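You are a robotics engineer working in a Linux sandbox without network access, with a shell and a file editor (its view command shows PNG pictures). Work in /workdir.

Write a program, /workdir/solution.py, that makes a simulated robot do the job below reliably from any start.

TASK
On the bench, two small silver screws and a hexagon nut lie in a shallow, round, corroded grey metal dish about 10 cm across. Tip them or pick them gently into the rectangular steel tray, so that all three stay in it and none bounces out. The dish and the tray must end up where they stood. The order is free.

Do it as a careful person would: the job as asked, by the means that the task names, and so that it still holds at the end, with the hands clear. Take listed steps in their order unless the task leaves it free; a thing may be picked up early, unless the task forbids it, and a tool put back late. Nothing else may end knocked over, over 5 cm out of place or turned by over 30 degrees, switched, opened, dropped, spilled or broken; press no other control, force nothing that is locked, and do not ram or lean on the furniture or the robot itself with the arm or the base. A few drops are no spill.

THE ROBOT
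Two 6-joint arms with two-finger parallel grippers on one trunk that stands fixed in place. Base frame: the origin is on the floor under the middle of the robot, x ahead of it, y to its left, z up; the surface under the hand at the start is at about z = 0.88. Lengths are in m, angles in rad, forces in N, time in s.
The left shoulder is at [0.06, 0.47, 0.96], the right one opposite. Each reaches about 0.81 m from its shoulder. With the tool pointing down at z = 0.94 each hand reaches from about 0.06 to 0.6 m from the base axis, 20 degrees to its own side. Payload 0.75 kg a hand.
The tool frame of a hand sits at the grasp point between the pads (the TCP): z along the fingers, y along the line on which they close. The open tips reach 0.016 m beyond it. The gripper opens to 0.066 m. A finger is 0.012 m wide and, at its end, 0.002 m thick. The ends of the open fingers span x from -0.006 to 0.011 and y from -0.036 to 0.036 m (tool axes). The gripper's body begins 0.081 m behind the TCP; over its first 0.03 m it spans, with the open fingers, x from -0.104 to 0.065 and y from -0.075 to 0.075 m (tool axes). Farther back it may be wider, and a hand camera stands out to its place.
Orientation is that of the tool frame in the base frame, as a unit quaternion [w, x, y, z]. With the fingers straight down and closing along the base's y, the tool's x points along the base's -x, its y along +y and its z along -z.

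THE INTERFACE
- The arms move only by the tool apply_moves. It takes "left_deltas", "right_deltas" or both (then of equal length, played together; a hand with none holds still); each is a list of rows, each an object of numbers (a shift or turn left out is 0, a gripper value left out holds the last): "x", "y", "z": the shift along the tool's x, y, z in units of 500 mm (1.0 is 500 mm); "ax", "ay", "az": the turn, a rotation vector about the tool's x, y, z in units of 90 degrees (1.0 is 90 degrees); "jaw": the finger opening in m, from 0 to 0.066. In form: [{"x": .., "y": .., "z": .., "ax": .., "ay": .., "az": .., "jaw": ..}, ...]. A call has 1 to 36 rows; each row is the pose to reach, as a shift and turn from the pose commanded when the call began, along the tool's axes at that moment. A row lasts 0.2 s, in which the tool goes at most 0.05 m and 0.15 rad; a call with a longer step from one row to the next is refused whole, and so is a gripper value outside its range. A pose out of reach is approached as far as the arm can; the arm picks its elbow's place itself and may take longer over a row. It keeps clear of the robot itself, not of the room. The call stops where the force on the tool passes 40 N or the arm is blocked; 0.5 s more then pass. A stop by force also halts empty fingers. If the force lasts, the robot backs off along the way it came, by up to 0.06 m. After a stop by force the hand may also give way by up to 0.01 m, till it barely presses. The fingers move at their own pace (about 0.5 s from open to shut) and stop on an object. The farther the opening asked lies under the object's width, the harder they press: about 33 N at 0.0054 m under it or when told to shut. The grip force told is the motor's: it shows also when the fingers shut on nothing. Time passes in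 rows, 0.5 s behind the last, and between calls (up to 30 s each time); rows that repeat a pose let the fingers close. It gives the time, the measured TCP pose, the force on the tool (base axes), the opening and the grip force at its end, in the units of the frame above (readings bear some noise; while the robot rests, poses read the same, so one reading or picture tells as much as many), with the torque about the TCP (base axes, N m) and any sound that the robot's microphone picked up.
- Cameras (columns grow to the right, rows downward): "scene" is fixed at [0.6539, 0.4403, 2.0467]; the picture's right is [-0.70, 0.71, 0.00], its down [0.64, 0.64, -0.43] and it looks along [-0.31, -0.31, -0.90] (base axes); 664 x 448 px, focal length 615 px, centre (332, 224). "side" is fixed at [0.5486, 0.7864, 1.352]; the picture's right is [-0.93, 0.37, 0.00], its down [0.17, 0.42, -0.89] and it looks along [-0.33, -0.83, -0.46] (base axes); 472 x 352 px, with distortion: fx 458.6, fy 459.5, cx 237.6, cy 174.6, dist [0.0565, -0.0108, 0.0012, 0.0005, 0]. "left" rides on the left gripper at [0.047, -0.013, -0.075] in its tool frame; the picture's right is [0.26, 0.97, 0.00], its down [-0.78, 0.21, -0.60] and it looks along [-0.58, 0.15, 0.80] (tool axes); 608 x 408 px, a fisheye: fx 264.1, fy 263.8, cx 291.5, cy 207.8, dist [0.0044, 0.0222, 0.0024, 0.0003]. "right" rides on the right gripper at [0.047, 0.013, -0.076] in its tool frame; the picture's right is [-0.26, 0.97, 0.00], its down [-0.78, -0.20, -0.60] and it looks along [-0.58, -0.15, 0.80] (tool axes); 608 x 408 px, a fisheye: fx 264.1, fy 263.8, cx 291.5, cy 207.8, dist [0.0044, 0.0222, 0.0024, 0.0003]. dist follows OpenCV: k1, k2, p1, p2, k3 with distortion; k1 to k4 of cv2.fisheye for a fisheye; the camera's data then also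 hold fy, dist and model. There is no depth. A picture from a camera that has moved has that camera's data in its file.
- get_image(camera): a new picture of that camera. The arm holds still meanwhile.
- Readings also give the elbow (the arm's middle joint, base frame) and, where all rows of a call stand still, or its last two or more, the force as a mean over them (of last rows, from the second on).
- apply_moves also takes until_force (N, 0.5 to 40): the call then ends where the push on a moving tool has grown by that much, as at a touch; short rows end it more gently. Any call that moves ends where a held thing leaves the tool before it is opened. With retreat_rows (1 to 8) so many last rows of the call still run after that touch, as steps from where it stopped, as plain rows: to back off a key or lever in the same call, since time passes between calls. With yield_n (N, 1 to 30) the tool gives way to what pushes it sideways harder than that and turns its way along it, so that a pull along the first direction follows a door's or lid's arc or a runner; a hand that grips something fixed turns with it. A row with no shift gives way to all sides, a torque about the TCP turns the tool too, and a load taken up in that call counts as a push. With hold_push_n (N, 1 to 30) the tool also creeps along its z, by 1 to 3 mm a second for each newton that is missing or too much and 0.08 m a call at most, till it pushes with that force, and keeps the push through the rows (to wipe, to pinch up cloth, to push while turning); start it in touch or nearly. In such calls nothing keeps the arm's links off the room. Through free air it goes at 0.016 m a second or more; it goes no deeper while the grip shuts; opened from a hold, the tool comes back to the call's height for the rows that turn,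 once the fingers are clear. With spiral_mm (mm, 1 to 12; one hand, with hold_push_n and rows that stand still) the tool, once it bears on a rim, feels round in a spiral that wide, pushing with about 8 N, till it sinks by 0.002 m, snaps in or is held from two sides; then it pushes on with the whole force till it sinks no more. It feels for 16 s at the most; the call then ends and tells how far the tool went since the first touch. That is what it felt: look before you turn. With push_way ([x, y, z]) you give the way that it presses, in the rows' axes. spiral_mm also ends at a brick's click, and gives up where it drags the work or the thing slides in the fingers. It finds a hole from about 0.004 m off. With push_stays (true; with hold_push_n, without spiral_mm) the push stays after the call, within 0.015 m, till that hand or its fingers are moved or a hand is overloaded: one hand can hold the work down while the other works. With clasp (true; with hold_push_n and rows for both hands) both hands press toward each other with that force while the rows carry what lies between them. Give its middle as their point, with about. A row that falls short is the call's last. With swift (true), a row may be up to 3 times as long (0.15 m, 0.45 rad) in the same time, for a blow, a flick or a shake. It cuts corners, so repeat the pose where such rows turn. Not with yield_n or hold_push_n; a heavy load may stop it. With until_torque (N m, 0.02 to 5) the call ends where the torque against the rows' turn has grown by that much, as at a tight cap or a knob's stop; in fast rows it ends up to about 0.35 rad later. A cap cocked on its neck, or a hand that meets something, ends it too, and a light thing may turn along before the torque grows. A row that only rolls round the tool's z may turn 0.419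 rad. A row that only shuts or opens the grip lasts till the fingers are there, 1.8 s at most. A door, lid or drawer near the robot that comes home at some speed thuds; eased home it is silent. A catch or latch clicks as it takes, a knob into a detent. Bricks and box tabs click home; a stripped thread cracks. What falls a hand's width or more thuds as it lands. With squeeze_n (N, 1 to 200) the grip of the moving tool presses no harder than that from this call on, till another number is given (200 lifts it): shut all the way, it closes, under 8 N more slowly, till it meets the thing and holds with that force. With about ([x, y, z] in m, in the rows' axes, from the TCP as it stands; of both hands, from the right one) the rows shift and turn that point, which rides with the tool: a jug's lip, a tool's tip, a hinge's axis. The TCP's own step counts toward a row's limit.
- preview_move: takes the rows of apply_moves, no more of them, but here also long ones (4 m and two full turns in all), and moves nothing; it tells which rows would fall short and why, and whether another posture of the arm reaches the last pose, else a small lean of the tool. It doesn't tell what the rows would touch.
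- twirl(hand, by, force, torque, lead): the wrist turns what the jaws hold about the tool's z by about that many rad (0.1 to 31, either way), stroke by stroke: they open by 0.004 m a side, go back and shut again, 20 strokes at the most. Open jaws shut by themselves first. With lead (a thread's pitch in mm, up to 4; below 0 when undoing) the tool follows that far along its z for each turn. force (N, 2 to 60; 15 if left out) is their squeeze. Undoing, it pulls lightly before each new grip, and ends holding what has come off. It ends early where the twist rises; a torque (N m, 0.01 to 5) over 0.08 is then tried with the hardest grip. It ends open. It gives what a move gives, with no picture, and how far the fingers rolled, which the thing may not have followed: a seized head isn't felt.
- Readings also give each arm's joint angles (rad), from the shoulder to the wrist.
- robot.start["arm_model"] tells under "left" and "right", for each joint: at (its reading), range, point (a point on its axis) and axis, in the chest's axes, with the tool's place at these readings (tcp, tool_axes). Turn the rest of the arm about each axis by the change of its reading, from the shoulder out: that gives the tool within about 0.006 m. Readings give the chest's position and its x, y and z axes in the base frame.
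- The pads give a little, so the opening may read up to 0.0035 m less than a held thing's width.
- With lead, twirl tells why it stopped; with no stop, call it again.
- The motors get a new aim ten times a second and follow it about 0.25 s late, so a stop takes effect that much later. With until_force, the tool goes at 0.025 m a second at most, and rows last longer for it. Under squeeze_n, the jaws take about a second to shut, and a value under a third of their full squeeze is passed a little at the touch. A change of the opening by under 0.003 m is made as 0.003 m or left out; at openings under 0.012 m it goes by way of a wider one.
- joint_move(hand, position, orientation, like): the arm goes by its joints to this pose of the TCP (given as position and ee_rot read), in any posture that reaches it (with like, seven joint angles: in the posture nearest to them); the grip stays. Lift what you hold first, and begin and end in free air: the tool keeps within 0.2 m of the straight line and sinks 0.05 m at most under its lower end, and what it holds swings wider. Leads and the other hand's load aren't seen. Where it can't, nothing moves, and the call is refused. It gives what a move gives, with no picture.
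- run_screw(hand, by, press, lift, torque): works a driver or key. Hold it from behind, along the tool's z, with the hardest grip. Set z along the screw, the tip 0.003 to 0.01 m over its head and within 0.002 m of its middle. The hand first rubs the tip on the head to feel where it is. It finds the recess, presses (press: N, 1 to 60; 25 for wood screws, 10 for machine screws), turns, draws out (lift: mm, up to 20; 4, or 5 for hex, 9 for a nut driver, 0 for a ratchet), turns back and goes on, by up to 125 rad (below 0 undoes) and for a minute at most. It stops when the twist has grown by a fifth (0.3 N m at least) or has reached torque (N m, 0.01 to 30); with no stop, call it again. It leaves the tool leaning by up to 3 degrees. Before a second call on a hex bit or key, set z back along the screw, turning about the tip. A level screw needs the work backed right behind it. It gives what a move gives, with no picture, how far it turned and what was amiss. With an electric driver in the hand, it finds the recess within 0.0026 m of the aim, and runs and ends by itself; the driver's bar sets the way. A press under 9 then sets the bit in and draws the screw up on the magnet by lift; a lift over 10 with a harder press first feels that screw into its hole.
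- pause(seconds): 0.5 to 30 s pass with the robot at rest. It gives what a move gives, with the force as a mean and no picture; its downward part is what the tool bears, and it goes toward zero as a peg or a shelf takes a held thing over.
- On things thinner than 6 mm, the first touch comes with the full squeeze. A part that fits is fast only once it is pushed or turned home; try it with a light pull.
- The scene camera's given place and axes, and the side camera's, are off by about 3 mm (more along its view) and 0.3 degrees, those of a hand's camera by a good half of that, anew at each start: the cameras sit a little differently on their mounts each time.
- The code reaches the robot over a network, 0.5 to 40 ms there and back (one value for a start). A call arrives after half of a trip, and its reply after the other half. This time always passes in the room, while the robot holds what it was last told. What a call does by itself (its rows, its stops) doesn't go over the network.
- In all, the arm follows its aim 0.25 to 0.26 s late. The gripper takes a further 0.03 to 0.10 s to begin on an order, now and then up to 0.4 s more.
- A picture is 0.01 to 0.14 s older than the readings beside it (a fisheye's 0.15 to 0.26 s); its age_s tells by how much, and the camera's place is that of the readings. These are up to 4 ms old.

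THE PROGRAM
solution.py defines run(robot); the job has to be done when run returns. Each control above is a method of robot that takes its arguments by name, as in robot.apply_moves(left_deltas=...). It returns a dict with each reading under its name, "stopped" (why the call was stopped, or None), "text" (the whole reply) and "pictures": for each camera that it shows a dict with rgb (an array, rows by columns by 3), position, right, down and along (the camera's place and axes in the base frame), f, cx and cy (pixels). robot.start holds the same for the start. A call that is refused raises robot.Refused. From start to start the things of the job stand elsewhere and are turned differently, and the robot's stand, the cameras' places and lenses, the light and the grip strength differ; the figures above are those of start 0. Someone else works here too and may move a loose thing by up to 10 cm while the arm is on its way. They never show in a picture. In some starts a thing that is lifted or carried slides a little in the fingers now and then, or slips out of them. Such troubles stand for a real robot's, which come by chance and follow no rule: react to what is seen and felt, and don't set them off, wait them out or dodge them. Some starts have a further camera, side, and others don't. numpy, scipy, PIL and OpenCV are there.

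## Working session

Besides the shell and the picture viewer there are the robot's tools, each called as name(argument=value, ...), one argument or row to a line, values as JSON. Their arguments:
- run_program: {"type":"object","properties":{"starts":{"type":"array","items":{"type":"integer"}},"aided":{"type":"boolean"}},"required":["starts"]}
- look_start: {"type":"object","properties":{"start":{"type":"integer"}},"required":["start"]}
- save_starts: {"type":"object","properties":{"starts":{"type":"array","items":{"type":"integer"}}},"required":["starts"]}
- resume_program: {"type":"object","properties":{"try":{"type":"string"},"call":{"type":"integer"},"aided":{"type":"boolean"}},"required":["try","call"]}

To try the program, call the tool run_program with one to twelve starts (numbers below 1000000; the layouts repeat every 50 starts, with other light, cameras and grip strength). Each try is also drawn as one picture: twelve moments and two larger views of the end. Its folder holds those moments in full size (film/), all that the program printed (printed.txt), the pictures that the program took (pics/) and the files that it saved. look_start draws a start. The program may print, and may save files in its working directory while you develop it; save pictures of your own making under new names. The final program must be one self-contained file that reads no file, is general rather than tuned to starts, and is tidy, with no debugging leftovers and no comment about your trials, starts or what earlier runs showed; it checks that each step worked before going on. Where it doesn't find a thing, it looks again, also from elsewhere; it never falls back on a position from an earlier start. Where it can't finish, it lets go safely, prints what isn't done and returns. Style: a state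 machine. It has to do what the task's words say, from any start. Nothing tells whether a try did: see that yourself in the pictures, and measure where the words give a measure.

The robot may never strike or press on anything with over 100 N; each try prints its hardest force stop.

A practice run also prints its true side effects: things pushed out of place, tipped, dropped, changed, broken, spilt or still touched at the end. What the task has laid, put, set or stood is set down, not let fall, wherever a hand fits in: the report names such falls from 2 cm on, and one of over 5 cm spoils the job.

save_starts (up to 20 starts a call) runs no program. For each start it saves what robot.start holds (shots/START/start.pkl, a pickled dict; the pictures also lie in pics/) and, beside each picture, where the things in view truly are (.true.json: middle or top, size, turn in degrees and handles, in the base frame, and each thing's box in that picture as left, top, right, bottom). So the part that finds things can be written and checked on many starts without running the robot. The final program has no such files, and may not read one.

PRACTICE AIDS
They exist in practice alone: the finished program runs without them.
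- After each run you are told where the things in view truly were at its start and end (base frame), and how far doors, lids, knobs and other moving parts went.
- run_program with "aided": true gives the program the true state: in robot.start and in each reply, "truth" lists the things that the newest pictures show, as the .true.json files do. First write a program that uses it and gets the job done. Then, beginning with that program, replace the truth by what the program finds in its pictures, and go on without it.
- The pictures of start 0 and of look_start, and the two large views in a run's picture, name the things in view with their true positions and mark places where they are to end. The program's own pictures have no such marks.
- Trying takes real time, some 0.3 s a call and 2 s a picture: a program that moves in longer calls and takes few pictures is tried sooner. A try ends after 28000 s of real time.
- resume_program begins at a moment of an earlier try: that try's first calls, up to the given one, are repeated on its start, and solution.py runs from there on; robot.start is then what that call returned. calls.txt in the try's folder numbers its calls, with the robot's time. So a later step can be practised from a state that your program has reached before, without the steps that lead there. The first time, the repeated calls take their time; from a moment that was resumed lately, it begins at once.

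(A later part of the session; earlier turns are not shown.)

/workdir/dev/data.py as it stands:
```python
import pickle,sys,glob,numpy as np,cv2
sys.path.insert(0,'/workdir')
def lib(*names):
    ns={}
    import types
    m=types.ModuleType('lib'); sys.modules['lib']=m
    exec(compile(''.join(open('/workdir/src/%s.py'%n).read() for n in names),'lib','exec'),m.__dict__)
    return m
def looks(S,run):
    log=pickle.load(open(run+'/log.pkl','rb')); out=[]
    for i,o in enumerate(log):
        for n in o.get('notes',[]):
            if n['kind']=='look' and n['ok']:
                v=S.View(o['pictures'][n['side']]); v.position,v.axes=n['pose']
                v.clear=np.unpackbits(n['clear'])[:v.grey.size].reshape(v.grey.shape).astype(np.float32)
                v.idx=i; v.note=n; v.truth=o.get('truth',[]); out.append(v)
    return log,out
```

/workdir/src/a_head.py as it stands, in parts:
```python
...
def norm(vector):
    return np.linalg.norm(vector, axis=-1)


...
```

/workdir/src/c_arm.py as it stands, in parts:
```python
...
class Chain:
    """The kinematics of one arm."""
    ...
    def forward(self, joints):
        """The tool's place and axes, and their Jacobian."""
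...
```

run_program(
  starts=[50,52,53,54,55,56,57,58,59,60,61,62],
  aided=true,
)

```text
start 50: the program ran to its end; ended at 137 s after 90 calls; force stops 0; side effects: none; picture: runs/007_start50/film.png
truly, at the start (base frame, m): loose screw middle [0.437, 0.047, 0.896], turned -90.0 degrees; steel parts tray middle [0.395, 0.3, 0.891], turned 157.0 degrees; loose screw middle [0.418, -0.007, 0.896], turned 129.0 degrees; large nut middle [0.455, 0.01, 0.896], turned -90.0 degrees; corroded end plate middle [0.43, 0.02, 0.886], turned -90.0 degrees; fitted regulator middle [0.591, 0.3, 1.022], turned -90.0 degrees; regulator screw middle [0.601, 0.276, 1.009], turned -90.0 degrees; clean alternator middle [0.62, 0.3, 0.956], turned -90.0 degrees; shaft nut middle [0.615, 0.08, 1.026], turned -70.0 degrees; ribbed pulley middle [0.615, 0.08, 1.017], turned -70.0 degrees; pulley-up alternator middle [0.615, 0.08, 0.956], turned -70.0 degrees; bright rotor middle [0.613, -0.06, 0.929], turned -90.0 degrees; upper middle drawer middle [0.391, 0.377, 0.736], slid to 0.0 (shut 0.0, open 0.32); upper right drawer middle [0.391, -0.148, 0.736], slid to 0.0 (shut 0.0, open 0.32); rusty rotor middle [0.613, -0.18, 0.929], turned -90.0 degrees; wire brush middle [0.752, 0.241, 0.903], turned -88.0 degrees
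truly, at the end (base frame, m): loose screw middle [0.4, 0.299, 0.888], turned 177.0 degrees; steel parts tray middle [0.395, 0.3, 0.891], turned 157.0 degrees; loose screw middle [0.363, 0.313, 0.888], turned 166.0 degrees; large nut middle [0.428, 0.286, 0.888], turned -87.0 degrees; black screwdriver middle [0.413, 0.744, 0.892], turned -35.0 degrees; sealed white parts bag middle [0.508, 0.713, 0.904]; T-handle wrench middle [0.389, 0.887, 0.887], turned -90.0 degrees
truly, parts that move: upper middle drawer slides from 0 (shut) to 320 (open) mm: 0 at the start, 0 to 0 on the way, 0 at the end; upper right drawer slides from 0 (shut) to 320 (open) mm: 0 at the start, 0 to 0 on the way, 0 at the end; vice handle turns from 0 (shut) to 6480 (open) degrees: 2160 at the start, 2160 to 2160 on the way, 2160 at the end; lower middle drawer slides from 0 (shut) to 320 (open) mm: 0 at the start, 0 to 0 on the way, 0 at the end; lower right drawer slides from 0 (shut) to 320 (open) mm: 0 at the start, 0 to 0 on the way, 0 at the end

start 52: the program ran to its end; ended at 135 s after 93 calls; force stops 0; side effects: none; picture: runs/007_start52/film.png
truly, at the start (base frame, m): loose screw middle [0.437, -0.053, 0.896], turned -90.0 degrees; steel parts tray middle [0.411, 0.128, 0.891], turned 57.0 degrees; loose screw middle [0.418, -0.107, 0.896], turned 129.0 degrees; large nut middle [0.455, -0.09, 0.896], turned -90.0 degrees; corroded end plate middle [0.43, -0.08, 0.886], turned -90.0 degrees; fitted regulator middle [0.591, 0.2, 1.022], turned -90.0 degrees; shaft nut middle [0.615, -0.02, 1.026], turned -70.0 degrees; ribbed pulley middle [0.615, -0.02, 1.017], turned -70.0 degrees; bright rotor middle [0.613, -0.16, 0.929], turned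 -90.0 degrees; rusty rotor middle [0.613, -0.28, 0.929], turned -90.0 degrees; upper right drawer middle [0.391, -0.248, 0.736], slid to 0.0 (shut 0.0, open 0.32); pulley-up alternator middle [0.615, -0.02, 0.956], turned -70.0 degrees; clean alternator middle [0.62, 0.2, 0.956], turned -90.0 degrees; upper middle drawer middle [0.391, 0.277, 0.736], slid to 0.0 (shut 0.0, open 0.32)
truly, at the end (base frame, m): loose screw middle [0.413, 0.127, 0.888], turned -65.0 degrees; steel parts tray middle [0.411, 0.128, 0.891], turned 57.0 degrees; loose screw middle [0.433, 0.156, 0.888], turned 152.0 degrees; large nut middle [0.394, 0.097, 0.888], turned -108.0 degrees; black screwdriver middle [0.414, 0.644, 0.892], turned -35.0 degrees; T-handle wrench middle [0.389, 0.787, 0.887], turned -90.0 degrees; sealed white parts bag middle [0.508, 0.613, 0.904]; red case latch middle [0.582, 0.774, 0.909], turned to 0.0 degrees (shut 0.0, open 80.0); flat clear wrapper middle [0.544, 0.812, 0.881], its own corners [[0.511, 0.879, 0.881], [0.494, 0.756, 0.88], [0.578, 0.744, 0.881], [0.595, 0.867, 0.881]], 100% lying open; vice jaw middle [0.66, -0.578, 0.958], slid to 0.03 (shut 0.0, open 0.09)
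truly, parts that move: upper right drawer slides from 0 (shut) to 320 (open) mm: 0 at the start, 0 to 0 on the way, 0 at the end; upper middle drawer slides from 0 (shut) to 320 (open) mm: 0 at the start, 0 to 0 on the way, 0 at the end; vice jaw slides from 0 (shut) to 90 (open) mm: 30 at the start, 30 to 30 on the way, 30 at the end; vice handle turns from 0 (shut) to 6480 (open) degrees: 2160 at the start, 2160 to 2160 on the way, 2160 at the end; red case latch turns from 0 (shut) to 80 (open) degrees: 0 at the start, 0 to 0 on the way, 0 at the end; lower middle drawer slides from 0 (shut) to 320 (open) mm: 0 at the start, 0 to 0 on the way, 0 at the end; lower right drawer slides from 0 (shut) to 320 (open) mm: 0 at the start, 0 to 0 on the way, 0 at the end

start 53: the program ran to its end; ended at 143 s after 96 calls; force stops 0; side effects: none; picture: runs/007_start53/film.png
truly, at the start (base frame, m): loose screw middle [0.437, -0.003, 0.896], turned -90.0 degrees; steel parts tray middle [0.428, 0.272, 0.891], turned 85.0 degrees; loose screw middle [0.418, -0.057, 0.896], turned 129.0 degrees; large nut middle [0.455, -0.04, 0.896], turned -90.0 degrees; corroded end plate middle [0.43, -0.03, 0.886], turned -90.0 degrees; fitted regulator middle [0.591, 0.25, 1.022], turned -90.0 degrees; shaft nut middle [0.615, 0.03, 1.026], turned -70.0 degrees; ribbed pulley middle [0.615, 0.03, 1.017], turned -70.0 degrees; clean alternator middle [0.62, 0.25, 0.956], turned -90.0 degrees; bright rotor middle [0.613, -0.11, 0.929], turned -90.0 degrees; pulley-up alternator middle [0.615, 0.03, 0.956], turned -70.0 degrees; upper right drawer middle [0.391, -0.198, 0.736], slid to 0.0 (shut 0.0, open 0.32); rusty rotor middle [0.613, -0.23, 0.929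], turned -90.0 degrees; upper middle drawer middle [0.391, 0.327, 0.736], slid to 0.0 (shut 0.0, open 0.32)
truly, at the end (base frame, m): loose screw middle [0.428, 0.271, 0.888], turned -48.0 degrees; steel parts tray middle [0.428, 0.272, 0.891], turned 85.0 degrees; loose screw middle [0.431, 0.307, 0.888], turned 170.0 degrees; large nut middle [0.423, 0.235, 0.888], turned -93.0 degrees; black screwdriver middle [0.413, 0.694, 0.892], turned -35.0 degrees; sealed white parts bag middle [0.508, 0.663, 0.904]; T-handle wrench middle [0.389, 0.837, 0.887], turned -90.0 degrees; cross-peen hammer middle [0.31, 0.865, 0.894], turned -102.0 degrees; flat clear wrapper middle [0.544, 0.862, 0.881], its own corners [[0.511, 0.929, 0.881], [0.494, 0.806, 0.88], [0.578, 0.794, 0.881], [0.595, 0.918, 0.881]], 100% lying open; vice handle middle [0.66, -0.615, 0.942], turned to 2160.0 degrees (shut 0.0, open 6480.0); vice jaw middle [0.66, -0.528, 0.958], slid to 0.03 (shut 0.0, open 0.09)
truly, parts that move: upper right drawer slides from 0 (shut) to 320 (open) mm: 0 at the start, 0 to 0 on the way, 0 at the end; upper middle drawer slides from 0 (shut) to 320 (open) mm: 0 at the start, 0 to 0 on the way, 0 at the end; vice handle turns from 0 (shut) to 6480 (open) degrees: 2160 at the start, 2160 to 2160 on the way, 2160 at the end; vice jaw slides from 0 (shut) to 90 (open) mm: 30 at the start, 30 to 30 on the way, 30 at the end; lower middle drawer slides from 0 (shut) to 320 (open) mm: 0 at the start, 0 to 0 on the way, 0 at the end; lower right drawer slides from 0 (shut) to 320 (open) mm: 0 at the start, 0 to 0 on the way, 0 at the end

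start 54: the program ran to its end; ended at 140 s after 100 calls; force stops 0; side effects: none; picture: runs/007_start54/film.png
truly, at the start (base frame, m): loose screw middle [0.437, -0.003, 0.896], turned -90.0 degrees; steel parts tray middle [0.392, 0.184, 0.891], turned -43.0 degrees; loose screw middle [0.418, -0.057, 0.896], turned 129.0 degrees; large nut middle [0.455, -0.04, 0.896], turned -90.0 degrees; corroded end plate middle [0.43, -0.03, 0.886], turned -90.0 degrees; fitted regulator middle [0.591, 0.25, 1.022], turned -90.0 degrees; regulator screw middle [0.601, 0.226, 1.009], turned -90.0 degrees; shaft nut middle [0.615, 0.03, 1.026], turned -70.0 degrees; ribbed pulley middle [0.615, 0.03, 1.017], turned -70.0 degrees; pulley-up alternator middle [0.615, 0.03, 0.956], turned -70.0 degrees; bright rotor middle [0.613, -0.11, 0.929], turned -90.0 degrees; upper right drawer middle [0.391, -0.198, 0.736], slid to 0.0 (shut 0.0, open 0.32); clean alternator middle [0.62, 0.25, 0.956], turned -90.0 degrees; rusty rotor middle [0.613, -0.23, 0.929], turned -90.0 degrees; upper middle drawer middle [0.391, 0.327, 0.736], slid to 0.0 (shut 0.0, open 0.32)
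truly, at the end (base frame, m): loose screw middle [0.396, 0.182, 0.888], turned -64.0 degrees; steel parts tray middle [0.392, 0.184, 0.891], turned -43.0 degrees; loose screw middle [0.368, 0.207, 0.888], turned 153.0 degrees; large nut middle [0.42, 0.161, 0.888], turned -101.0 degrees; black screwdriver middle [0.414, 0.694, 0.892], turned -35.0 degrees; sealed white parts bag middle [0.508, 0.663, 0.904]; T-handle wrench middle [0.389, 0.837, 0.887], turned -90.0 degrees; cross-peen hammer middle [0.31, 0.865, 0.894], turned -102.0 degrees; red case latch middle [0.582, 0.824, 0.909], turned to 0.0 degrees (shut 0.0, open 80.0); flat clear wrapper middle [0.544, 0.862, 0.881], its own corners [[0.511, 0.929, 0.881], [0.494, 0.806, 0.88], [0.578, 0.794, 0.881], [0.595, 0.917, 0.881]], 100% lying open; vice handle middle [0.66, -0.616, 0.942], turned to 2160.0 degrees (shut 0.0, open 6480.0); vice jaw middle [0.66, -0.528, 0.958], slid to 0.03 (shut 0.0, open 0.09)
truly, parts that move: upper right drawer slides from 0 (shut) to 320 (open) mm: 0 at the start, 0 to 0 on the way, 0 at the end; upper middle drawer slides from 0 (shut) to 320 (open) mm: 0 at the start, 0 to 0 on the way, 0 at the end; vice handle turns from 0 (shut) to 6480 (open) degrees: 2160 at the start, 2160 to 2160 on the way, 2160 at the end; vice jaw slides from 0 (shut) to 90 (open) mm: 30 at the start, 30 to 30 on the way, 30 at the end; red case latch turns from 0 (shut) to 80 (open) degrees: 0 at the start, 0 to 0 on the way, 0 at the end; lower middle drawer slides from 0 (shut) to 320 (open) mm: 0 at the start, 0 to 0 on the way, 0 at the end; lower right drawer slides from 0 (shut) to 320 (open) mm: 0 at the start, 0 to 0 on the way, 0 at the end

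start 55: the program ran to its end; ended at 139 s after 93 calls; force stops 0; side effects: none; picture: runs/007_start55/film.png
truly, at the start (base frame, m): loose screw middle [0.437, -0.003, 0.896], turned -90.0 degrees; steel parts tray middle [0.413, 0.275, 0.891], turned -8.0 degrees; loose screw middle [0.418, -0.057, 0.896], turned 129.0 degrees; large nut middle [0.455, -0.04, 0.896], turned -90.0 degrees; corroded end plate middle [0.43, -0.03, 0.886], turned -90.0 degrees; fitted regulator middle [0.591, 0.25, 1.022], turned -90.0 degrees; regulator screw middle [0.601, 0.226, 1.009], turned -90.0 degrees; regulator screw middle [0.601, 0.273, 1.009], turned -90.0 degrees; shaft nut middle [0.615, 0.03, 1.026], turned -70.0 degrees; ribbed pulley middle [0.615, 0.03, 1.017], turned -70.0 degrees; pulley-up alternator middle [0.615, 0.03, 0.956], turned -70.0 degrees; bright rotor middle [0.613, -0.11, 0.929], turned -90.0 degrees; clean alternator middle [0.62, 0.25, 0.956], turned -90.0 degrees; upper right drawer middle [0.391, -0.198, 0.736], slid to 0.0 (shut 0.0, open 0.32); rusty rotor middle [0.613, -0.23, 0.929], turned -90.0 degrees; upper middle drawer middle [0.391, 0.327, 0.736], slid to 0.0 (shut 0.0, open 0.32)
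truly, at the end (base frame, m): loose screw middle [0.416, 0.274, 0.888], turned -51.0 degrees; steel parts tray middle [0.413, 0.275, 0.891], turned -8.0 degrees; loose screw middle [0.38, 0.28, 0.888], turned 164.0 degrees; large nut middle [0.451, 0.269, 0.888], turned -87.0 degrees; black screwdriver middle [0.413, 0.694, 0.892], turned -35.0 degrees; sealed white parts bag middle [0.508, 0.663, 0.904]; T-handle wrench middle [0.389, 0.837, 0.887], turned -90.0 degrees; cross-peen hammer middle [0.31, 0.865, 0.894], turned -102.0 degrees; flat clear wrapper middle [0.544, 0.862, 0.881], its own corners [[0.511, 0.929, 0.881], [0.494, 0.806, 0.88], [0.578, 0.794, 0.881], [0.595, 0.918, 0.881]], 100% lying open; vice handle middle [0.66, -0.615, 0.942], turned to 2160.0 degrees (shut 0.0, open 6480.0)
truly, parts that move: upper right drawer slides from 0 (shut) to 320 (open) mm: 0 at the start, 0 to 0 on the way, 0 at the end; upper middle drawer slides from 0 (shut) to 320 (open) mm: 0 at the start, 0 to 0 on the way, 0 at the end; vice handle turns from 0 (shut) to 6480 (open) degrees: 2160 at the start, 2160 to 2160 on the way, 2160 at the end; red case latch turns from 0 (shut) to 80 (open) degrees: 0 at the start, 0 to 0 on the way, 0 at the end; lower middle drawer slides from 0 (shut) to 320 (open) mm: 0 at the start, 0 to 0 on the way, 0 at the end; lower right drawer slides from 0 (shut) to 320 (open) mm: 0 at the start, 0 to 0 on the way, 0 at the end

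start 56: the program ran to its end; ended at 137 s after 93 calls; force stops 0; side effects: none; picture: runs/007_start56/film.png
truly, at the start (base frame, m): loose screw middle [0.487, -0.003, 0.896], turned -90.0 degrees; steel parts tray middle [0.501, 0.21, 0.891], turned 0.0 degrees; loose screw middle [0.468, -0.057, 0.896], turned 129.0 degrees; large nut middle [0.505, -0.04, 0.896], turned -90.0 degrees; corroded end plate middle [0.48, -0.03, 0.886], turned -90.0 degrees; fitted regulator middle [0.641, 0.25, 1.022], turned -90.0 degrees; regulator screw middle [0.651, 0.226, 1.009], turned -90.0 degrees; regulator screw middle [0.651, 0.273, 1.009], turned -90.0 degrees; shaft nut middle [0.665, 0.03, 1.026], turned -70.0 degrees; ribbed pulley middle [0.665, 0.03, 1.017], turned -70.0 degrees; clean alternator middle [0.67, 0.25, 0.956], turned -90.0 degrees; pulley-up alternator middle [0.665, 0.03, 0.956], turned -70.0 degrees; upper right drawer middle [0.441, -0.198, 0.736], slid to 0.0 (shut 0.0, open 0.32); upper middle drawer middle [0.441, 0.327, 0.736], slid to 0.0 (shut 0.0, open 0.32); bright rotor middle [0.663, -0.11, 0.929], turned -90.0 degrees
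truly, at the end (base frame, m): loose screw middle [0.502, 0.21, 0.888], turned -52.0 degrees; steel parts tray middle [0.501, 0.21, 0.891], turned 0.0 degrees; loose screw middle [0.489, 0.001, 0.896], turned 136.0 degrees; large nut middle [0.466, 0.212, 0.888], turned -83.0 degrees; sealed white parts bag middle [0.558, 0.663, 0.904]
truly, parts that move: upper right drawer slides from 0 (shut) to 320 (open) mm: 0 at the start, 0 to 0 on the way, 0 at the end; upper middle drawer slides from 0 (shut) to 320 (open) mm: 0 at the start, 0 to 0 on the way, 0 at the end; lower middle drawer slides from 0 (shut) to 320 (open) mm: 0 at the start, 0 to 0 on the way, 0 at the end; lower right drawer slides from 0 (shut) to 320 (open) mm: 0 at the start, 0 to 0 on the way, 0 at the end

start 57: the program ran to its end; ended at 143 s after 95 calls; force stops 0; side effects: none; picture: runs/007_start57/film.png
truly, at the start (base frame, m): loose screw middle [0.487, -0.003, 0.896], turned -90.0 degrees; steel parts tray middle [0.426, 0.27, 0.891], turned 135.0 degrees; loose screw middle [0.468, -0.057, 0.896], turned 129.0 degrees; large nut middle [0.505, -0.04, 0.896], turned -90.0 degrees; corroded end plate middle [0.48, -0.03, 0.886], turned -90.0 degrees; fitted regulator middle [0.641, 0.25, 1.022], turned -90.0 degrees; regulator screw middle [0.651, 0.226, 1.009], turned -90.0 degrees; regulator screw middle [0.651, 0.273, 1.009], turned -90.0 degrees; shaft nut middle [0.665, 0.03, 1.026], turned -70.0 degrees; ribbed pulley middle [0.665, 0.03, 1.017], turned -70.0 degrees; upper right drawer middle [0.441, -0.198, 0.736], slid to 0.0 (shut 0.0, open 0.32); clean alternator middle [0.67, 0.25, 0.956], turned -90.0 degrees; pulley-up alternator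 middle [0.665, 0.03, 0.956], turned -70.0 degrees; bright rotor middle [0.663, -0.11, 0.929], turned -90.0 degrees; upper middle drawer middle [0.441, 0.327, 0.736], slid to 0.0 (shut 0.0, open 0.32)
truly, at the end (base frame, m): loose screw middle [0.427, 0.271, 0.888], turned -49.0 degrees; steel parts tray middle [0.426, 0.27, 0.891], turned 135.0 degrees; loose screw middle [0.401, 0.293, 0.888], turned 172.0 degrees; large nut middle [0.454, 0.243, 0.888], turned -89.0 degrees; black screwdriver middle [0.463, 0.694, 0.892], turned -35.0 degrees; T-handle wrench middle [0.439, 0.837, 0.887], turned -90.0 degrees; sealed white parts bag middle [0.558, 0.663, 0.904]; cross-peen hammer middle [0.36, 0.865, 0.894], turned -102.0 degrees
truly, parts that move: upper right drawer slides from 0 (shut) to 320 (open) mm: 0 at the start, 0 to 0 on the way, 0 at the end; upper middle drawer slides from 0 (shut) to 320 (open) mm: 0 at the start, 0 to 0 on the way, 0 at the end; lower middle drawer slides from 0 (shut) to 320 (open) mm: 0 at the start, 0 to 0 on the way, 0 at the end; lower right drawer slides from 0 (shut) to 320 (open) mm: 0 at the start, 0 to 0 on the way, 0 at the end

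start 58: the program ran to its end; ended at 136 s after 94 calls; force stops 0; side effects: none; picture: runs/007_start58/film.png
truly, at the start (base frame, m): loose screw middle [0.487, 0.047, 0.896], turned -90.0 degrees; steel parts tray middle [0.467, 0.184, 0.891], turned 91.0 degrees; loose screw middle [0.468, -0.007, 0.896], turned 129.0 degrees; large nut middle [0.505, 0.01, 0.896], turned -90.0 degrees; corroded end plate middle [0.48, 0.02, 0.886], turned -90.0 degrees; upper right drawer middle [0.441, -0.148, 0.736], slid to 0.0 (shut 0.0, open 0.32); shaft nut middle [0.665, 0.08, 1.026], turned -70.0 degrees; ribbed pulley middle [0.665, 0.08, 1.017], turned -70.0 degrees; bright rotor middle [0.663, -0.06, 0.929], turned -90.0 degrees; fitted regulator middle [0.641, 0.3, 1.022], turned -90.0 degrees; pulley-up alternator middle [0.665, 0.08, 0.956], turned -70.0 degrees; rusty rotor middle [0.663, -0.18, 0.929], turned -90.0 degrees
truly, at the end (base frame, m): loose screw middle [0.47, 0.185, 0.888], turned -57.0 degrees; steel parts tray middle [0.467, 0.184, 0.891], turned 91.0 degrees; loose screw middle [0.468, 0.221, 0.888], turned 160.0 degrees; large nut middle [0.468, 0.147, 0.888], turned -91.0 degrees
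truly, parts that move: upper right drawer slides from 0 (shut) to 320 (open) mm: 0 at the start, 0 to 0 on the way, 0 at the end; upper middle drawer slides from 0 (shut) to 320 (open) mm: 0 at the start, 0 to 0 on the way, 0 at the end; lower right drawer slides from 0 (shut) to 320 (open) mm: 0 at the start, 0 to 0 on the way, 0 at the end; lower middle drawer slides from 0 (shut) to 320 (open) mm: 0 at the start, 0 to 0 on the way, 0 at the end

start 59: the program ran to its end; ended at 136 s after 92 calls; force stops 0; side effects: none; picture: runs/007_start59/film.png
truly, at the start (base frame, m): loose screw middle [0.487, -0.053, 0.896], turned -90.0 degrees; steel parts tray middle [0.475, 0.123, 0.891], turned 6.0 degrees; loose screw middle [0.468, -0.107, 0.896], turned 129.0 degrees; large nut middle [0.505, -0.09, 0.896], turned -90.0 degrees; corroded end plate middle [0.48, -0.08, 0.886], turned -90.0 degrees; shaft nut middle [0.665, -0.02, 1.026], turned -70.0 degrees; ribbed pulley middle [0.665, -0.02, 1.017], turned -70.0 degrees; upper right drawer middle [0.441, -0.248, 0.736], slid to 0.0 (shut 0.0, open 0.32); fitted regulator middle [0.641, 0.2, 1.022], turned -90.0 degrees; bright rotor middle [0.663, -0.16, 0.929], turned -90.0 degrees; regulator screw middle [0.651, 0.176, 1.009], turned -90.0 degrees; pulley-up alternator middle [0.665, -0.02, 0.956], turned -70.0 degrees; regulator screw middle [0.651, 0.223, 1.009], turned -90.0 degrees; rusty rotor middle [0.663, -0.28, 0.929], turned -90.0 degrees; clean alternator middle [0.67, 0.2, 0.956], turned -90.0 degrees; upper middle drawer middle [0.441, 0.277, 0.736], slid to 0.0 (shut 0.0, open 0.32)
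truly, at the end (base frame, m): loose screw middle [0.475, 0.124, 0.888], turned -59.0 degrees; steel parts tray middle [0.475, 0.123, 0.891], turned 6.0 degrees; loose screw middle [0.508, 0.127, 0.888], turned 154.0 degrees; large nut middle [0.441, 0.121, 0.888], turned -103.0 degrees
truly, parts that move: upper right drawer slides from 0 (shut) to 320 (open) mm: 0 at the start, 0 to 0 on the way, 0 at the end; upper middle drawer slides from 0 (shut) to 320 (open) mm: 0 at the start, 0 to 0 on the way, 0 at the end; lower middle drawer slides from 0 (shut) to 320 (open) mm: 0 at the start, 0 to 0 on the way, 0 at the end; lower right drawer slides from 0 (shut) to 320 (open) mm: 0 at the start, 0 to 0 on the way, 0 at the end

start 60: the program ran to its end; ended at 140 s after 97 calls; force stops 0; side effects: none; picture: runs/007_start60/film.png
truly, at the start (base frame, m): loose screw middle [0.437, -0.003, 0.896], turned -90.0 degrees; steel parts tray middle [0.404, 0.194, 0.891], turned -125.0 degrees; loose screw middle [0.418, -0.057, 0.896], turned 129.0 degrees; large nut middle [0.455, -0.04, 0.896], turned -90.0 degrees; corroded end plate middle [0.43, -0.03, 0.886], turned -90.0 degrees; fitted regulator middle [0.591, 0.25, 1.022], turned -90.0 degrees; regulator screw middle [0.601, 0.226, 1.009], turned -90.0 degrees; regulator screw middle [0.601, 0.273, 1.009], turned -90.0 degrees; shaft nut middle [0.615, 0.03, 1.026], turned -70.0 degrees; ribbed pulley middle [0.615, 0.03, 1.017], turned -70.0 degrees; clean alternator middle [0.62, 0.25, 0.956], turned -90.0 degrees; pulley-up alternator middle [0.615, 0.03, 0.956], turned -70.0 degrees; bright rotor middle [0.613, -0.11, 0.929], turned -90.0 degrees; upper right drawer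 middle [0.391, -0.198, 0.736], slid to 0.0 (shut 0.0, open 0.32); rusty rotor middle [0.613, -0.23, 0.929], turned -90.0 degrees; upper middle drawer middle [0.391, 0.327, 0.736], slid to 0.0 (shut 0.0, open 0.32)
truly, at the end (base frame, m): loose screw middle [0.406, 0.206, 0.888], turned -61.0 degrees; steel parts tray middle [0.404, 0.194, 0.891], turned -125.0 degrees; loose screw middle [0.427, 0.223, 0.888], turned 160.0 degrees; large nut middle [0.384, 0.163, 0.888], turned -104.0 degrees; black screwdriver middle [0.414, 0.694, 0.892], turned -35.0 degrees; T-handle wrench middle [0.389, 0.837, 0.887], turned -90.0 degrees; sealed white parts bag middle [0.508, 0.663, 0.904]; vice handle middle [0.66, -0.616, 0.942], turned to 2160.0 degrees (shut 0.0, open 6480.0); vice jaw middle [0.66, -0.528, 0.958], slid to 0.03 (shut 0.0, open 0.09)
truly, parts that move: upper right drawer slides from 0 (shut) to 320 (open) mm: 0 at the start, 0 to 0 on the way, 0 at the end; upper middle drawer slides from 0 (shut) to 320 (open) mm: 0 at the start, 0 to 0 on the way, 0 at the end; vice handle turns from 0 (shut) to 6480 (open) degrees: 2160 at the start, 2160 to 2160 on the way, 2160 at the end; vice jaw slides from 0 (shut) to 90 (open) mm: 30 at the start, 30 to 30 on the way, 30 at the end; lower middle drawer slides from 0 (shut) to 320 (open) mm: 0 at the start, 0 to 0 on the way, 0 at the end; lower right drawer slides from 0 (shut) to 320 (open) mm: 0 at the start, 0 to 0 on the way, 0 at the end

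start 61: the program ran to its end; ended at 132 s after 90 calls; force stops 0; side effects: none; picture: runs/007_start61/film.png
truly, at the start (base frame, m): loose screw middle [0.487, -0.003, 0.896], turned -90.0 degrees; steel parts tray middle [0.367, 0.138, 0.891], turned -39.0 degrees; loose screw middle [0.468, -0.057, 0.896], turned 129.0 degrees; large nut middle [0.505, -0.04, 0.896], turned -90.0 degrees; corroded end plate middle [0.48, -0.03, 0.886], turned -90.0 degrees; fitted regulator middle [0.641, 0.25, 1.022], turned -90.0 degrees; regulator screw middle [0.651, 0.226, 1.009], turned -90.0 degrees; regulator screw middle [0.651, 0.273, 1.009], turned -90.0 degrees; shaft nut middle [0.665, 0.03, 1.026], turned -70.0 degrees; ribbed pulley middle [0.665, 0.03, 1.017], turned -70.0 degrees; clean alternator middle [0.67, 0.25, 0.956], turned -90.0 degrees; pulley-up alternator middle [0.665, 0.03, 0.956], turned -70.0 degrees; upper right drawer middle [0.441, -0.198, 0.736], slid to 0.0 (shut 0.0, open 0.32); upper middle drawer middle [0.441, 0.327, 0.736], slid to 0.0 (shut 0.0, open 0.32); bright rotor middle [0.663, -0.11, 0.929], turned -90.0 degrees; rusty rotor middle [0.663, -0.23, 0.929], turned -90.0 degrees
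truly, at the end (base frame, m): loose screw middle [0.378, 0.136, 0.888], turned -68.0 degrees; steel parts tray middle [0.367, 0.138, 0.891], turned -39.0 degrees; loose screw middle [0.339, 0.161, 0.888], turned 145.0 degrees; large nut middle [0.4, 0.118, 0.888], turned -106.0 degrees; black screwdriver middle [0.463, 0.694, 0.892], turned -35.0 degrees; T-handle wrench middle [0.439, 0.837, 0.887], turned -90.0 degrees; cross-peen hammer middle [0.36, 0.865, 0.894], turned -102.0 degrees
truly, parts that move: upper right drawer slides from 0 (shut) to 320 (open) mm: 0 at the start, 0 to 0 on the way, 0 at the end; upper middle drawer slides from 0 (shut) to 320 (open) mm: 0 at the start, 0 to 0 on the way, 0 at the end; lower middle drawer slides from 0 (shut) to 320 (open) mm: 0 at the start, 0 to 0 on the way, 0 at the end; lower right drawer slides from 0 (shut) to 320 (open) mm: 0 at the start, 0 to 0 on the way, 0 at the end

start 62: the program ran to its end; ended at 140 s after 96 calls; force stops 0; side effects: none; picture: runs/007_start62/film.png
truly, at the start (base frame, m): loose screw middle [0.487, 0.047, 0.896], turned -90.0 degrees; steel parts tray middle [0.421, 0.252, 0.891], turned -157.0 degrees; loose screw middle [0.468, -0.007, 0.896], turned 129.0 degrees; large nut middle [0.505, 0.01, 0.896], turned -90.0 degrees; corroded end plate middle [0.48, 0.02, 0.886], turned -90.0 degrees; fitted regulator middle [0.641, 0.3, 1.022], turned -90.0 degrees; regulator screw middle [0.651, 0.276, 1.009], turned -90.0 degrees; regulator screw middle [0.651, 0.323, 1.009], turned -90.0 degrees; shaft nut middle [0.665, 0.08, 1.026], turned -70.0 degrees; ribbed pulley middle [0.665, 0.08, 1.017], turned -70.0 degrees; upper right drawer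 middle [0.441, -0.148, 0.736], slid to 0.0 (shut 0.0, open 0.32); pulley-up alternator middle [0.665, 0.08, 0.956], turned -70.0 degrees; clean alternator middle [0.67, 0.3, 0.956], turned -90.0 degrees; bright rotor middle [0.663, -0.06, 0.929], turned -90.0 degrees; rusty rotor middle [0.663, -0.18, 0.929], turned -90.0 degrees
truly, at the end (base frame, m): loose screw middle [0.424, 0.251, 0.888], turned -53.0 degrees; steel parts tray middle [0.421, 0.252, 0.891], turned -157.0 degrees; loose screw middle [0.454, 0.265, 0.888], turned 166.0 degrees; large nut middle [0.39, 0.239, 0.888], turned -94.0 degrees; sealed white parts bag middle [0.558, 0.713, 0.904]
truly, parts that move: upper right drawer slides from 0 (shut) to 320 (open) mm: 0 at the start, 0 to 0 on the way, 0 at the end; upper middle drawer slides from 0 (shut) to 320 (open) mm: 0 at the start, 0 to 0 on the way, 0 at the end; lower middle drawer slides from 0 (shut) to 320 (open) mm: 0 at the start, 0 to 0 on the way, 0 at the end; lower right drawer slides from 0 (shut) to 320 (open) mm: 0 at the start, 0 to 0 on the way, 0 at the end
```

```bash
cd /workdir; for s in 56 59 60 61; do echo == $s; cut -c1-150 runs/007_start$s/out.txt | sed 's/np.float64//; s/array//g'; done; grep -h -E "STOP|FAIL|reach" runs/007*/out.txt
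```

```text
== 56
Dish(xy=([ 0.4815, -0.035 ]), score=0.9453769326210022) Tray(xy=([0.501 , 0.2035]), angle=(0.0), score=0.9591497778892517)
 tray Tray(xy=([0.5025, 0.205 ]), angle=(0.0), score=0.8488211035728455)
dish Dish(xy=([ 0.4805, -0.034 ]), score=0.9338371753692627) [ 0.0029 -0.0044 -0.0025  0.0476 -0.0343 -0.0412] [([ 0.0482273 , -0.01370391, 
large nut tilt 36.0 off radial 18.99450098442543 elbow 0.8219624205297421
 hover [-1.8  0.3 31.1]
 near [ 1.3 -2.  10.7]
 at [-0.  -0.4 -0.8]
 settled [-0.  -0.4 -0.8]
 width 0.0211 9.8 [-0.2  0.1 -0.7]
 lifted 0.0211 [-0.7 -0.3 24.5]
 carried True 0.0208 [-1.7  1.4  3. ] 34.37746770784939
 down [-0.5  1.6 -2.3]
 tray Tray(xy=([0.5025, 0.205 ]), angle=(0.0), score=0.8429617881774902)
dish Dish(xy=([ 0.4795, -0.034 ]), score=0.9331451654434204) [ 0.0031 -0.0044 -0.0025  0.0478 -0.0348 -0.0399] [([ 0.04834479, -0.01354561, 
s tilt 29.999999999999996 off radial -19.82754236325882 elbow 1.040729246237192
 hover [-0.4 -0.5 26.2]
 near [1.1 0.6 9.3]
 at [0.1 0.1 1.3]
 settled [-0.4  0.2 -0.7]
 width 0.0216 11.0 [ 0.4  0.1 -0.6]
 lifted 0.0216 [-0.1 -0.1 19.9]
 carried True 0.0216 [-0.5 -1.9  7.9] 29.999999999999996
 down [-0.4 -0.6 -1.1]
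 tray Tray(xy=([0.504 , 0.2035]), angle=(0.0), score=0.8471667766571045)
dish Dish(xy=([ 0.4795, -0.033 ]), score=0.9339343309402466) [ 0.0029 -0.0042 -0.0025  0.0473 -0.0349 -0.04  ] [([ 0.04843529, -0.01347199, 
s tilt 29.999999999999996 off radial -9.564420132629321 elbow 0.840619449875391
 hover [-0.9 -0.3 28.4]
 near [ 0.1 -0.8 10.8]
 at [-0.5  0.3 -0.9]
 settled [-0.2  0.2 -0.7]
 width 0.0218 10.5 [-0.4  0.3 -0.3]
 lifted 0.0218 [ 0.5  0.3 18.1]
STOP 85 apply_moves stopped in row 6 (left hand): the held thing left the tool; the commanded pose is now the measured one
 carried False 0.0 [ -42.5 -158.7   -7.1] 29.999999999999996
 tray Tray(xy=([0.5025, 0.2035]), angle=(0.0), score=0.8593922257423401)
== 59
Dish(xy=([ 0.4815, -0.0845]), score=0.9587404727935791) Tray(xy=([0.4785, 0.118 ]), angle=(0.08726646259971647), score=0.931192994
 tray Tray(xy=([0.48 , 0.118]), angle=(0.1308996938995747), score=0.8019495010375977)
dish Dish(xy=([ 0.4815, -0.0845]), score=0.9565443396568298) [ 0.0003 -0.0077  0.0011 -0.0157 -0.0009  0.0396] [([ 0.04755459, -0.0108395 , 
large nut tilt 48.00000000000001 off radial 21.557460015090406 elbow 0.7837957898866911
 hover [-4.5 -1.2 24.5]
 near [ 0.6 -0.2 11.3]
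 at [ 0.6 -0.2 -0.5]
 settled [ 0.6 -0.2 -0.5]
 width 0.0211 12.6 [ 0.5 -1.1 -0.6]
 lifted 0.0211 [-1.9 -0.8 20.8]
 carried True 0.0211 [-2.4  3.  -4.4] 34.37746770784939
 down [-0.2  0.5 -0.3]
 tray Tray(xy=([0.4785, 0.118 ]), angle=(0.08726646259971647), score=0.7967187762260437)
dish Dish(xy=([ 0.4815, -0.0845]), score=0.9562641382217407) [ 0.0003 -0.0078  0.0008 -0.0168 -0.0001  0.0395] [([ 0.04750248, -0.0110654 , 
s tilt 36.0 off radial -17.126965308720553 elbow 0.8260791717124071
 hover [-2.1  0.8 21.2]
 near [1.3 1.  7.2]
 at [ 0.4 -0.5 -0.3]
 settled [ 0.4 -0.5 -0.3]
 width 0.0217 9.8 [ 0.3 -0.3 -0.3]
 lifted 0.0217 [ 0.7  0.2 24.6]
 carried True 0.0217 [-0.5  0.2  6.9] 34.37746770784939
 down [-0.  -0.2 -1.9]
 tray Tray(xy=([0.4785, 0.118 ]), angle=(0.08726646259971647), score=0.824222981929779)
dish Dish(xy=([ 0.4805, -0.0845]), score=0.9485335946083069) [ 0.0004 -0.0077  0.0009 -0.0166 -0.0008  0.0399] [([ 0.04754804, -0.0108205 , 
s tilt 44.0 off radial -7.113965197579766 elbow 0.8154107067554995
 hover [ 0.8  1.4 28.6]
 near [ 1.  -1.4 11.8]
 at [-0.5  0.2 -0.2]
 settled [-0.5  0.2 -0.2]
 width 0.022 10.3 [-0.  -0.6 -0.3]
 lifted 0.022 [ 1.9  1.6 23.5]
 carried True 0.022 [-0.9  0.5 -1.3] 34.37746770784939
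 down [-2.  -0.7 -0.8]
 tray Tray(xy=([0.48  , 0.1195]), angle=(0.08726646259971647), score=0.8145238757133484)
== 60
Dish(xy=([ 0.429, -0.032]), score=0.9315145015716553) Tray(xy=([0.4065, 0.1915]), angle=(0.9599310885968813), score=0.973392546176
 tray Tray(xy=([0.405, 0.193]), angle=(0.9599310885968813), score=0.8655261397361755)
dish Dish(xy=([ 0.429, -0.03 ]), score=0.9407229423522949) [ 0.0001 -0.0051 -0.0037  0.0397 -0.0549  0.0204] [([ 0.04894985, -0.01191883, -0
large nut tilt 29.999999999999996 off radial 22.2122126196753 elbow 0.9528568411399605
 hover [-2.8  0.8 25.3]
 near [-0.3 -0.5  7.8]
 at [-0.7  0.3  0.9]
 settled [ 0.2 -0.7 -0.5]
 width 0.0209 11.9 [-0.5 -0.5 -0.5]
 lifted 0.0209 [-1.8 -0.  23. ]
 carried True 0.0209 [-0.5 -0.9  0.8] 29.999999999999996
 down [ 0.3 -1.3 -0.1]
 tray Tray(xy=([0.4065, 0.193 ]), angle=(0.9599310885968813), score=0.8746837973594666)
dish Dish(xy=([ 0.429, -0.03 ]), score=0.9378918409347534) [-0.0002 -0.0053 -0.0036  0.0399 -0.0544  0.0192] [([ 0.04901695, -0.01169834, -0
s tilt 29.999999999999996 off radial -16.513294762984724 elbow 1.2527338314016248
 hover [-4.4 -0.3 23.7]
 near [ 0.3 -1.1  9.3]
 at [-1.6  0.5 -1.1]
 settled [ 1.6 -1.4  3.7]
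 width 0.0034 12.8 [ 2.2 -1.8  7.9]
 lifted 0.0034 [ 0.9  1.  25.4]
 carried True 0.0034 [-0.2 -0.7  3.5] 29.999999999999996
 down [ 1.  -1.   4.1]
 tray Tray(xy=([0.4065, 0.193 ]), angle=(0.9599310885968813), score=0.8724194765090942)
dish Dish(xy=([ 0.429, -0.03 ]), score=0.9360637664794922) [ 0.0004 -0.0047 -0.0034  0.0399 -0.0541  0.0187] [([ 0.04890532, -0.01186227, -0
s tilt 29.999999999999996 off radial -6.133420358247304 elbow 1.062769323180741
 hover [-3.4  2.1 21.6]
 near [-0.4  0.4  8.9]
 at [ 0.5  0.  -0.4]
 settled [ 0.5  0.  -0.4]
 width 0.022 10.6 [ 1.   0.1 -0.9]
 lifted 0.022 [-0.8  2.7 21.6]
 carried True 0.0217 [ 0.8 -0.4  5.1] 29.999999999999996
 down [ 0.8  0.3 -0.9]
 tray Tray(xy=([0.405, 0.193]), angle=(0.9599310885968813), score=0.86757892370224)
== 61
Dish(xy=([ 0.4755, -0.032 ]), score=0.9352375268936157) Tray(xy=([0.3645, 0.1345]), angle=(2.443460952792061), score=0.97292315959
 tray Tray(xy=([0.369, 0.136]), angle=(2.4870941840919194), score=0.8619952201843262)
dish Dish(xy=([ 0.4755, -0.03  ]), score=0.9445207715034485) [-0.0005  0.0025 -0.0036  0.0107  0.023   0.0164] [([ 0.04788704, -0.01199005, 
large nut tilt 34.0 off radial 19.07278802654789 elbow 0.7918113047227714
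 hover [ 0.2  5.5 19.9]
 near [-0.4  0.3  7.8]
 at [ 0.1 -0.3  0.9]
 settled [ 0.1 -0.3  0.9]
 width 0.0211 10.5 [ 0.3  0.  -1. ]
 lifted 0.0211 [ 1.4  0.  24.8]
 carried True 0.0211 [ 1.5 -1.2  6.2] 34.0
 down [0.4 1.3 0.5]
 tray Tray(xy=([0.375, 0.133]), angle=(2.530727415391778), score=0.7216874361038208)
dish Dish(xy=([ 0.4755, -0.03  ]), score=0.9333763718605042) [-0.0008  0.0026 -0.0039  0.01    0.0234  0.016 ] [([ 0.04801581, -0.01238603, 
s tilt 29.999999999999996 off radial -19.819461711750954 elbow 1.0242829633868227
 hover [ 0.3  0.5 24.8]
 near [-0.5  0.9 11. ]
 at [-0.3 -0.1 -0.8]
 settled [-0.3 -0.1 -0.8]
 width 0.0217 11.7 [ 0.9 -0.6 -1. ]
 lifted 0.0217 [-0.5  0.9 18.3]
 carried True 0.0217 [ 1.3 -0.6  6. ] 29.999999999999996
 down [-1.   0.5  0.4]
 tray Tray(xy=([0.3645, 0.1375]), angle=(2.443460952792061), score=0.6821069717407227)
dish Dish(xy=([ 0.4745, -0.03  ]), score=0.9348989725112915) [-0.0009  0.0025 -0.0036  0.011   0.023   0.0162] [([ 0.04801581, -0.01238603, 
s tilt 29.999999999999996 off radial -9.400925745986017 elbow 0.7985679027351852
 hover [ 1.4  1.2 32.4]
 near [-1.6 -0.1  4.4]
 at [-0.6  0.5  0.1]
 settled [-0.6  0.5  0.1]
 width 0.0217 10.2 [ 0.7 -0.4 -0.4]
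 lifted 0.0217 [-0.3  2.4 14.7]
 carried True 0.0217 [ 2.3 -2.7  2.1] 29.999999999999996
 down [-1.4  0.  -1.4]
 tray Tray(xy=([0.3705, 0.1345]), angle=(2.4870941840919194), score=0.8840733170509338)
STOP 85 apply_moves stopped in row 6 (left hand): the held thing left the tool; the commanded pose is now the measured one
```

```bash
cd /workdir && cat > dev/moves.py <<'EOF'
import pickle,sys,numpy as np
for run in sys.argv[1:]:
    log=pickle.load(open(run+'/log.pkl','rb')); seen={}
    for i,o in enumerate(log):
        for t in o.get('truth',[]):
            seen.setdefault(t['name'],[]).append((i,np.array(t['centre']),t.get('yaw')))
    s=run.split('/')[-1]
    for n,l in seen.items():
        if 'screw' in n or 'large nut' in n: continue
        d=np.array([np.linalg.norm(c-l[0][1]) for _,c,_ in l])
        if n in('corroded end plate','steel parts tray') or d.max()>.003: s+=f' | {n} max {d.max()*1000:.0f} end {d[-1]*1000:.0f} yaw {l[-1][2]-l[0][2]:.0f}'
    print(s)
EOF
python dev/moves.py runs/007*; python - <<'EOF'
import pickle
log=pickle.load(open('/workdir/runs/007_start56/log.pkl','rb'))
print(log[-1]['truth'][0]); print(log[85]['text'][:900])
EOF
```

```text
007_start50 | steel parts tray max 0 end 0 yaw 0 | corroded end plate max 1 end 1 yaw 0
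007_start52 | steel parts tray max 0 end 0 yaw 0 | corroded end plate max 1 end 1 yaw 0
007_start53 | steel parts tray max 0 end 0 yaw 0 | corroded end plate max 1 end 1 yaw 0
007_start54 | steel parts tray max 0 end 0 yaw 0 | corroded end plate max 1 end 1 yaw 0
007_start55 | steel parts tray max 0 end 0 yaw 0 | corroded end plate max 0 end 0 yaw 0
007_start56 | steel parts tray max 0 end 0 yaw 0 | corroded end plate max 0 end 0 yaw 0
007_start57 | steel parts tray max 0 end 0 yaw 0 | corroded end plate max 1 end 1 yaw 0
007_start58 | steel parts tray max 0 end 0 yaw 0 | corroded end plate max 1 end 1 yaw 0
007_start59 | steel parts tray max 0 end 0 yaw 0 | corroded end plate max 1 end 1 yaw 0
007_start60 | steel parts tray max 0 end 0 yaw 0 | corroded end plate max 1 end 1 yaw 0
007_start61 | steel parts tray max 0 end 0 yaw 0 | corroded end plate max 0 end 0 yaw 0
007_start62 | steel parts tray max 0 end 0 yaw 0 | corroded end plate max 1 end 0 yaw 0
{'name': 'loose screw', 'centre': [0.502, 0.21, 0.888], 'size': [0.01, 0.01, 0.022], 'yaw': -52.0, 'tilt': 82, 'foot_top_z': [0.88, 0.895]}
time_s: 126.4
left_position: [0.4939, 0.0504, 0.9336]
left_ee_rot: [0.228, 0.373, 0.89, -0.129]
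left_contact_force: [0.3, 0.6, -0.2]
left_torque: [-0.15, -0.01, 0.02]
left_gripper_width: 0.0
left_finger_force: 22.0
left_joint angles: [0.74, 0.574, 0.0, 1.243, 0.117, 0.805, -0.112]
left_elbow: [0.2169, 0.3258, 1.1799]
right_position: [0.2667, -0.6447, 1.1462]
right_ee_rot: [0.04, 0.343, 0.939, -0.015]
right_contact_force: [-0.8, 0.6, 0.3]
right_torque: [0.0, -0.02, -0.02]
right_gripper_width: 0.066
right_finger_force: 0.1
right_joint angles: [-0.702, -0.311, 0.0, 1.607, 0.0, 1.759, -0.002]
right_elbow: [0.033, -0.4469, 1.2639]
left joints allow a turn about the tool's z of: [2.967, -3.142]
chest position: [0.0001, -0.0, 0.9601]
chest axes: [[1.0, 0.0, 0.0], [0.0, 1.0, 0.0], [0.0, 0.0, 1.0]]
stopped in row 6 (left hand): the held thing left the tool; the commanded pose is now the measured 
```

```bash
cd /workdir && cat > /tmp/t2.py <<'EOF'
import sys; sys.path.insert(0,'/workdir/dev')
from data import *
S=lib('a_head','c_arm')
rows=[]
for r,run in enumerate(sorted(glob.glob('runs/007*'))):
    log=pickle.load(open(run+'/log.pkl','rb')); ch=S.Chain(log[0],'left')
    for i,o in enumerate(log):
        for n in o.get('notes',[]):
            if n['kind']=='glide' and n['ok']:
                p,ax,J=ch.forward(n['joints']); tip=n['place']+n['axes']@S.TIP_NEAR
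                rows.append(np.r_[r,i,tip[2],n['joints'],n['joints']-n['aim'],n['joints']-n['joints0'],n['aim']-n['aim0'],np.linalg.norm(p[:2]-ch.shoulder[:2]),n['place']-n['goal'][0],J[2]])
np.save('/tmp/rows.npy',np.array(rows))
R=np.array(rows); R=R[R[:,2]>0.896]
img=np.full((900,1500,3),255,np.uint8)
cols=[tuple(int(c) for c in cv2.applyColorMap(np.uint8([[k*23]]),cv2.COLORMAP_JET)[0,0]) for k in range(12)]
for j in range(6):
    x0,y0=(j%3)*500,(j//3)*450
    for v in range(-30,60,10): 
        cv2.line(img,(x0,int(y0+280-v*5)),(x0+490,int(y0+280-v*5)),(220,220,220)); cv2.putText(img,str(v),(x0,int(y0+280-v*5)),0,.4,(0,0,0))
    cv2.putText(img,'j%d lag vs asinh(dq/5mrad)'%j,(x0+100,y0+20),0,.5,(0,0,0))
    for q in R: cv2.circle(img,(int(x0+250+45*np.arcsinh(q[15+j]/.005)),int(y0+280-q[9+j]*5000)),2,cols[int(q[0])],-1)
cv2.imwrite('/tmp/a.png',img)
EOF
python /tmp/t2.py
```

```text
(no output)
```

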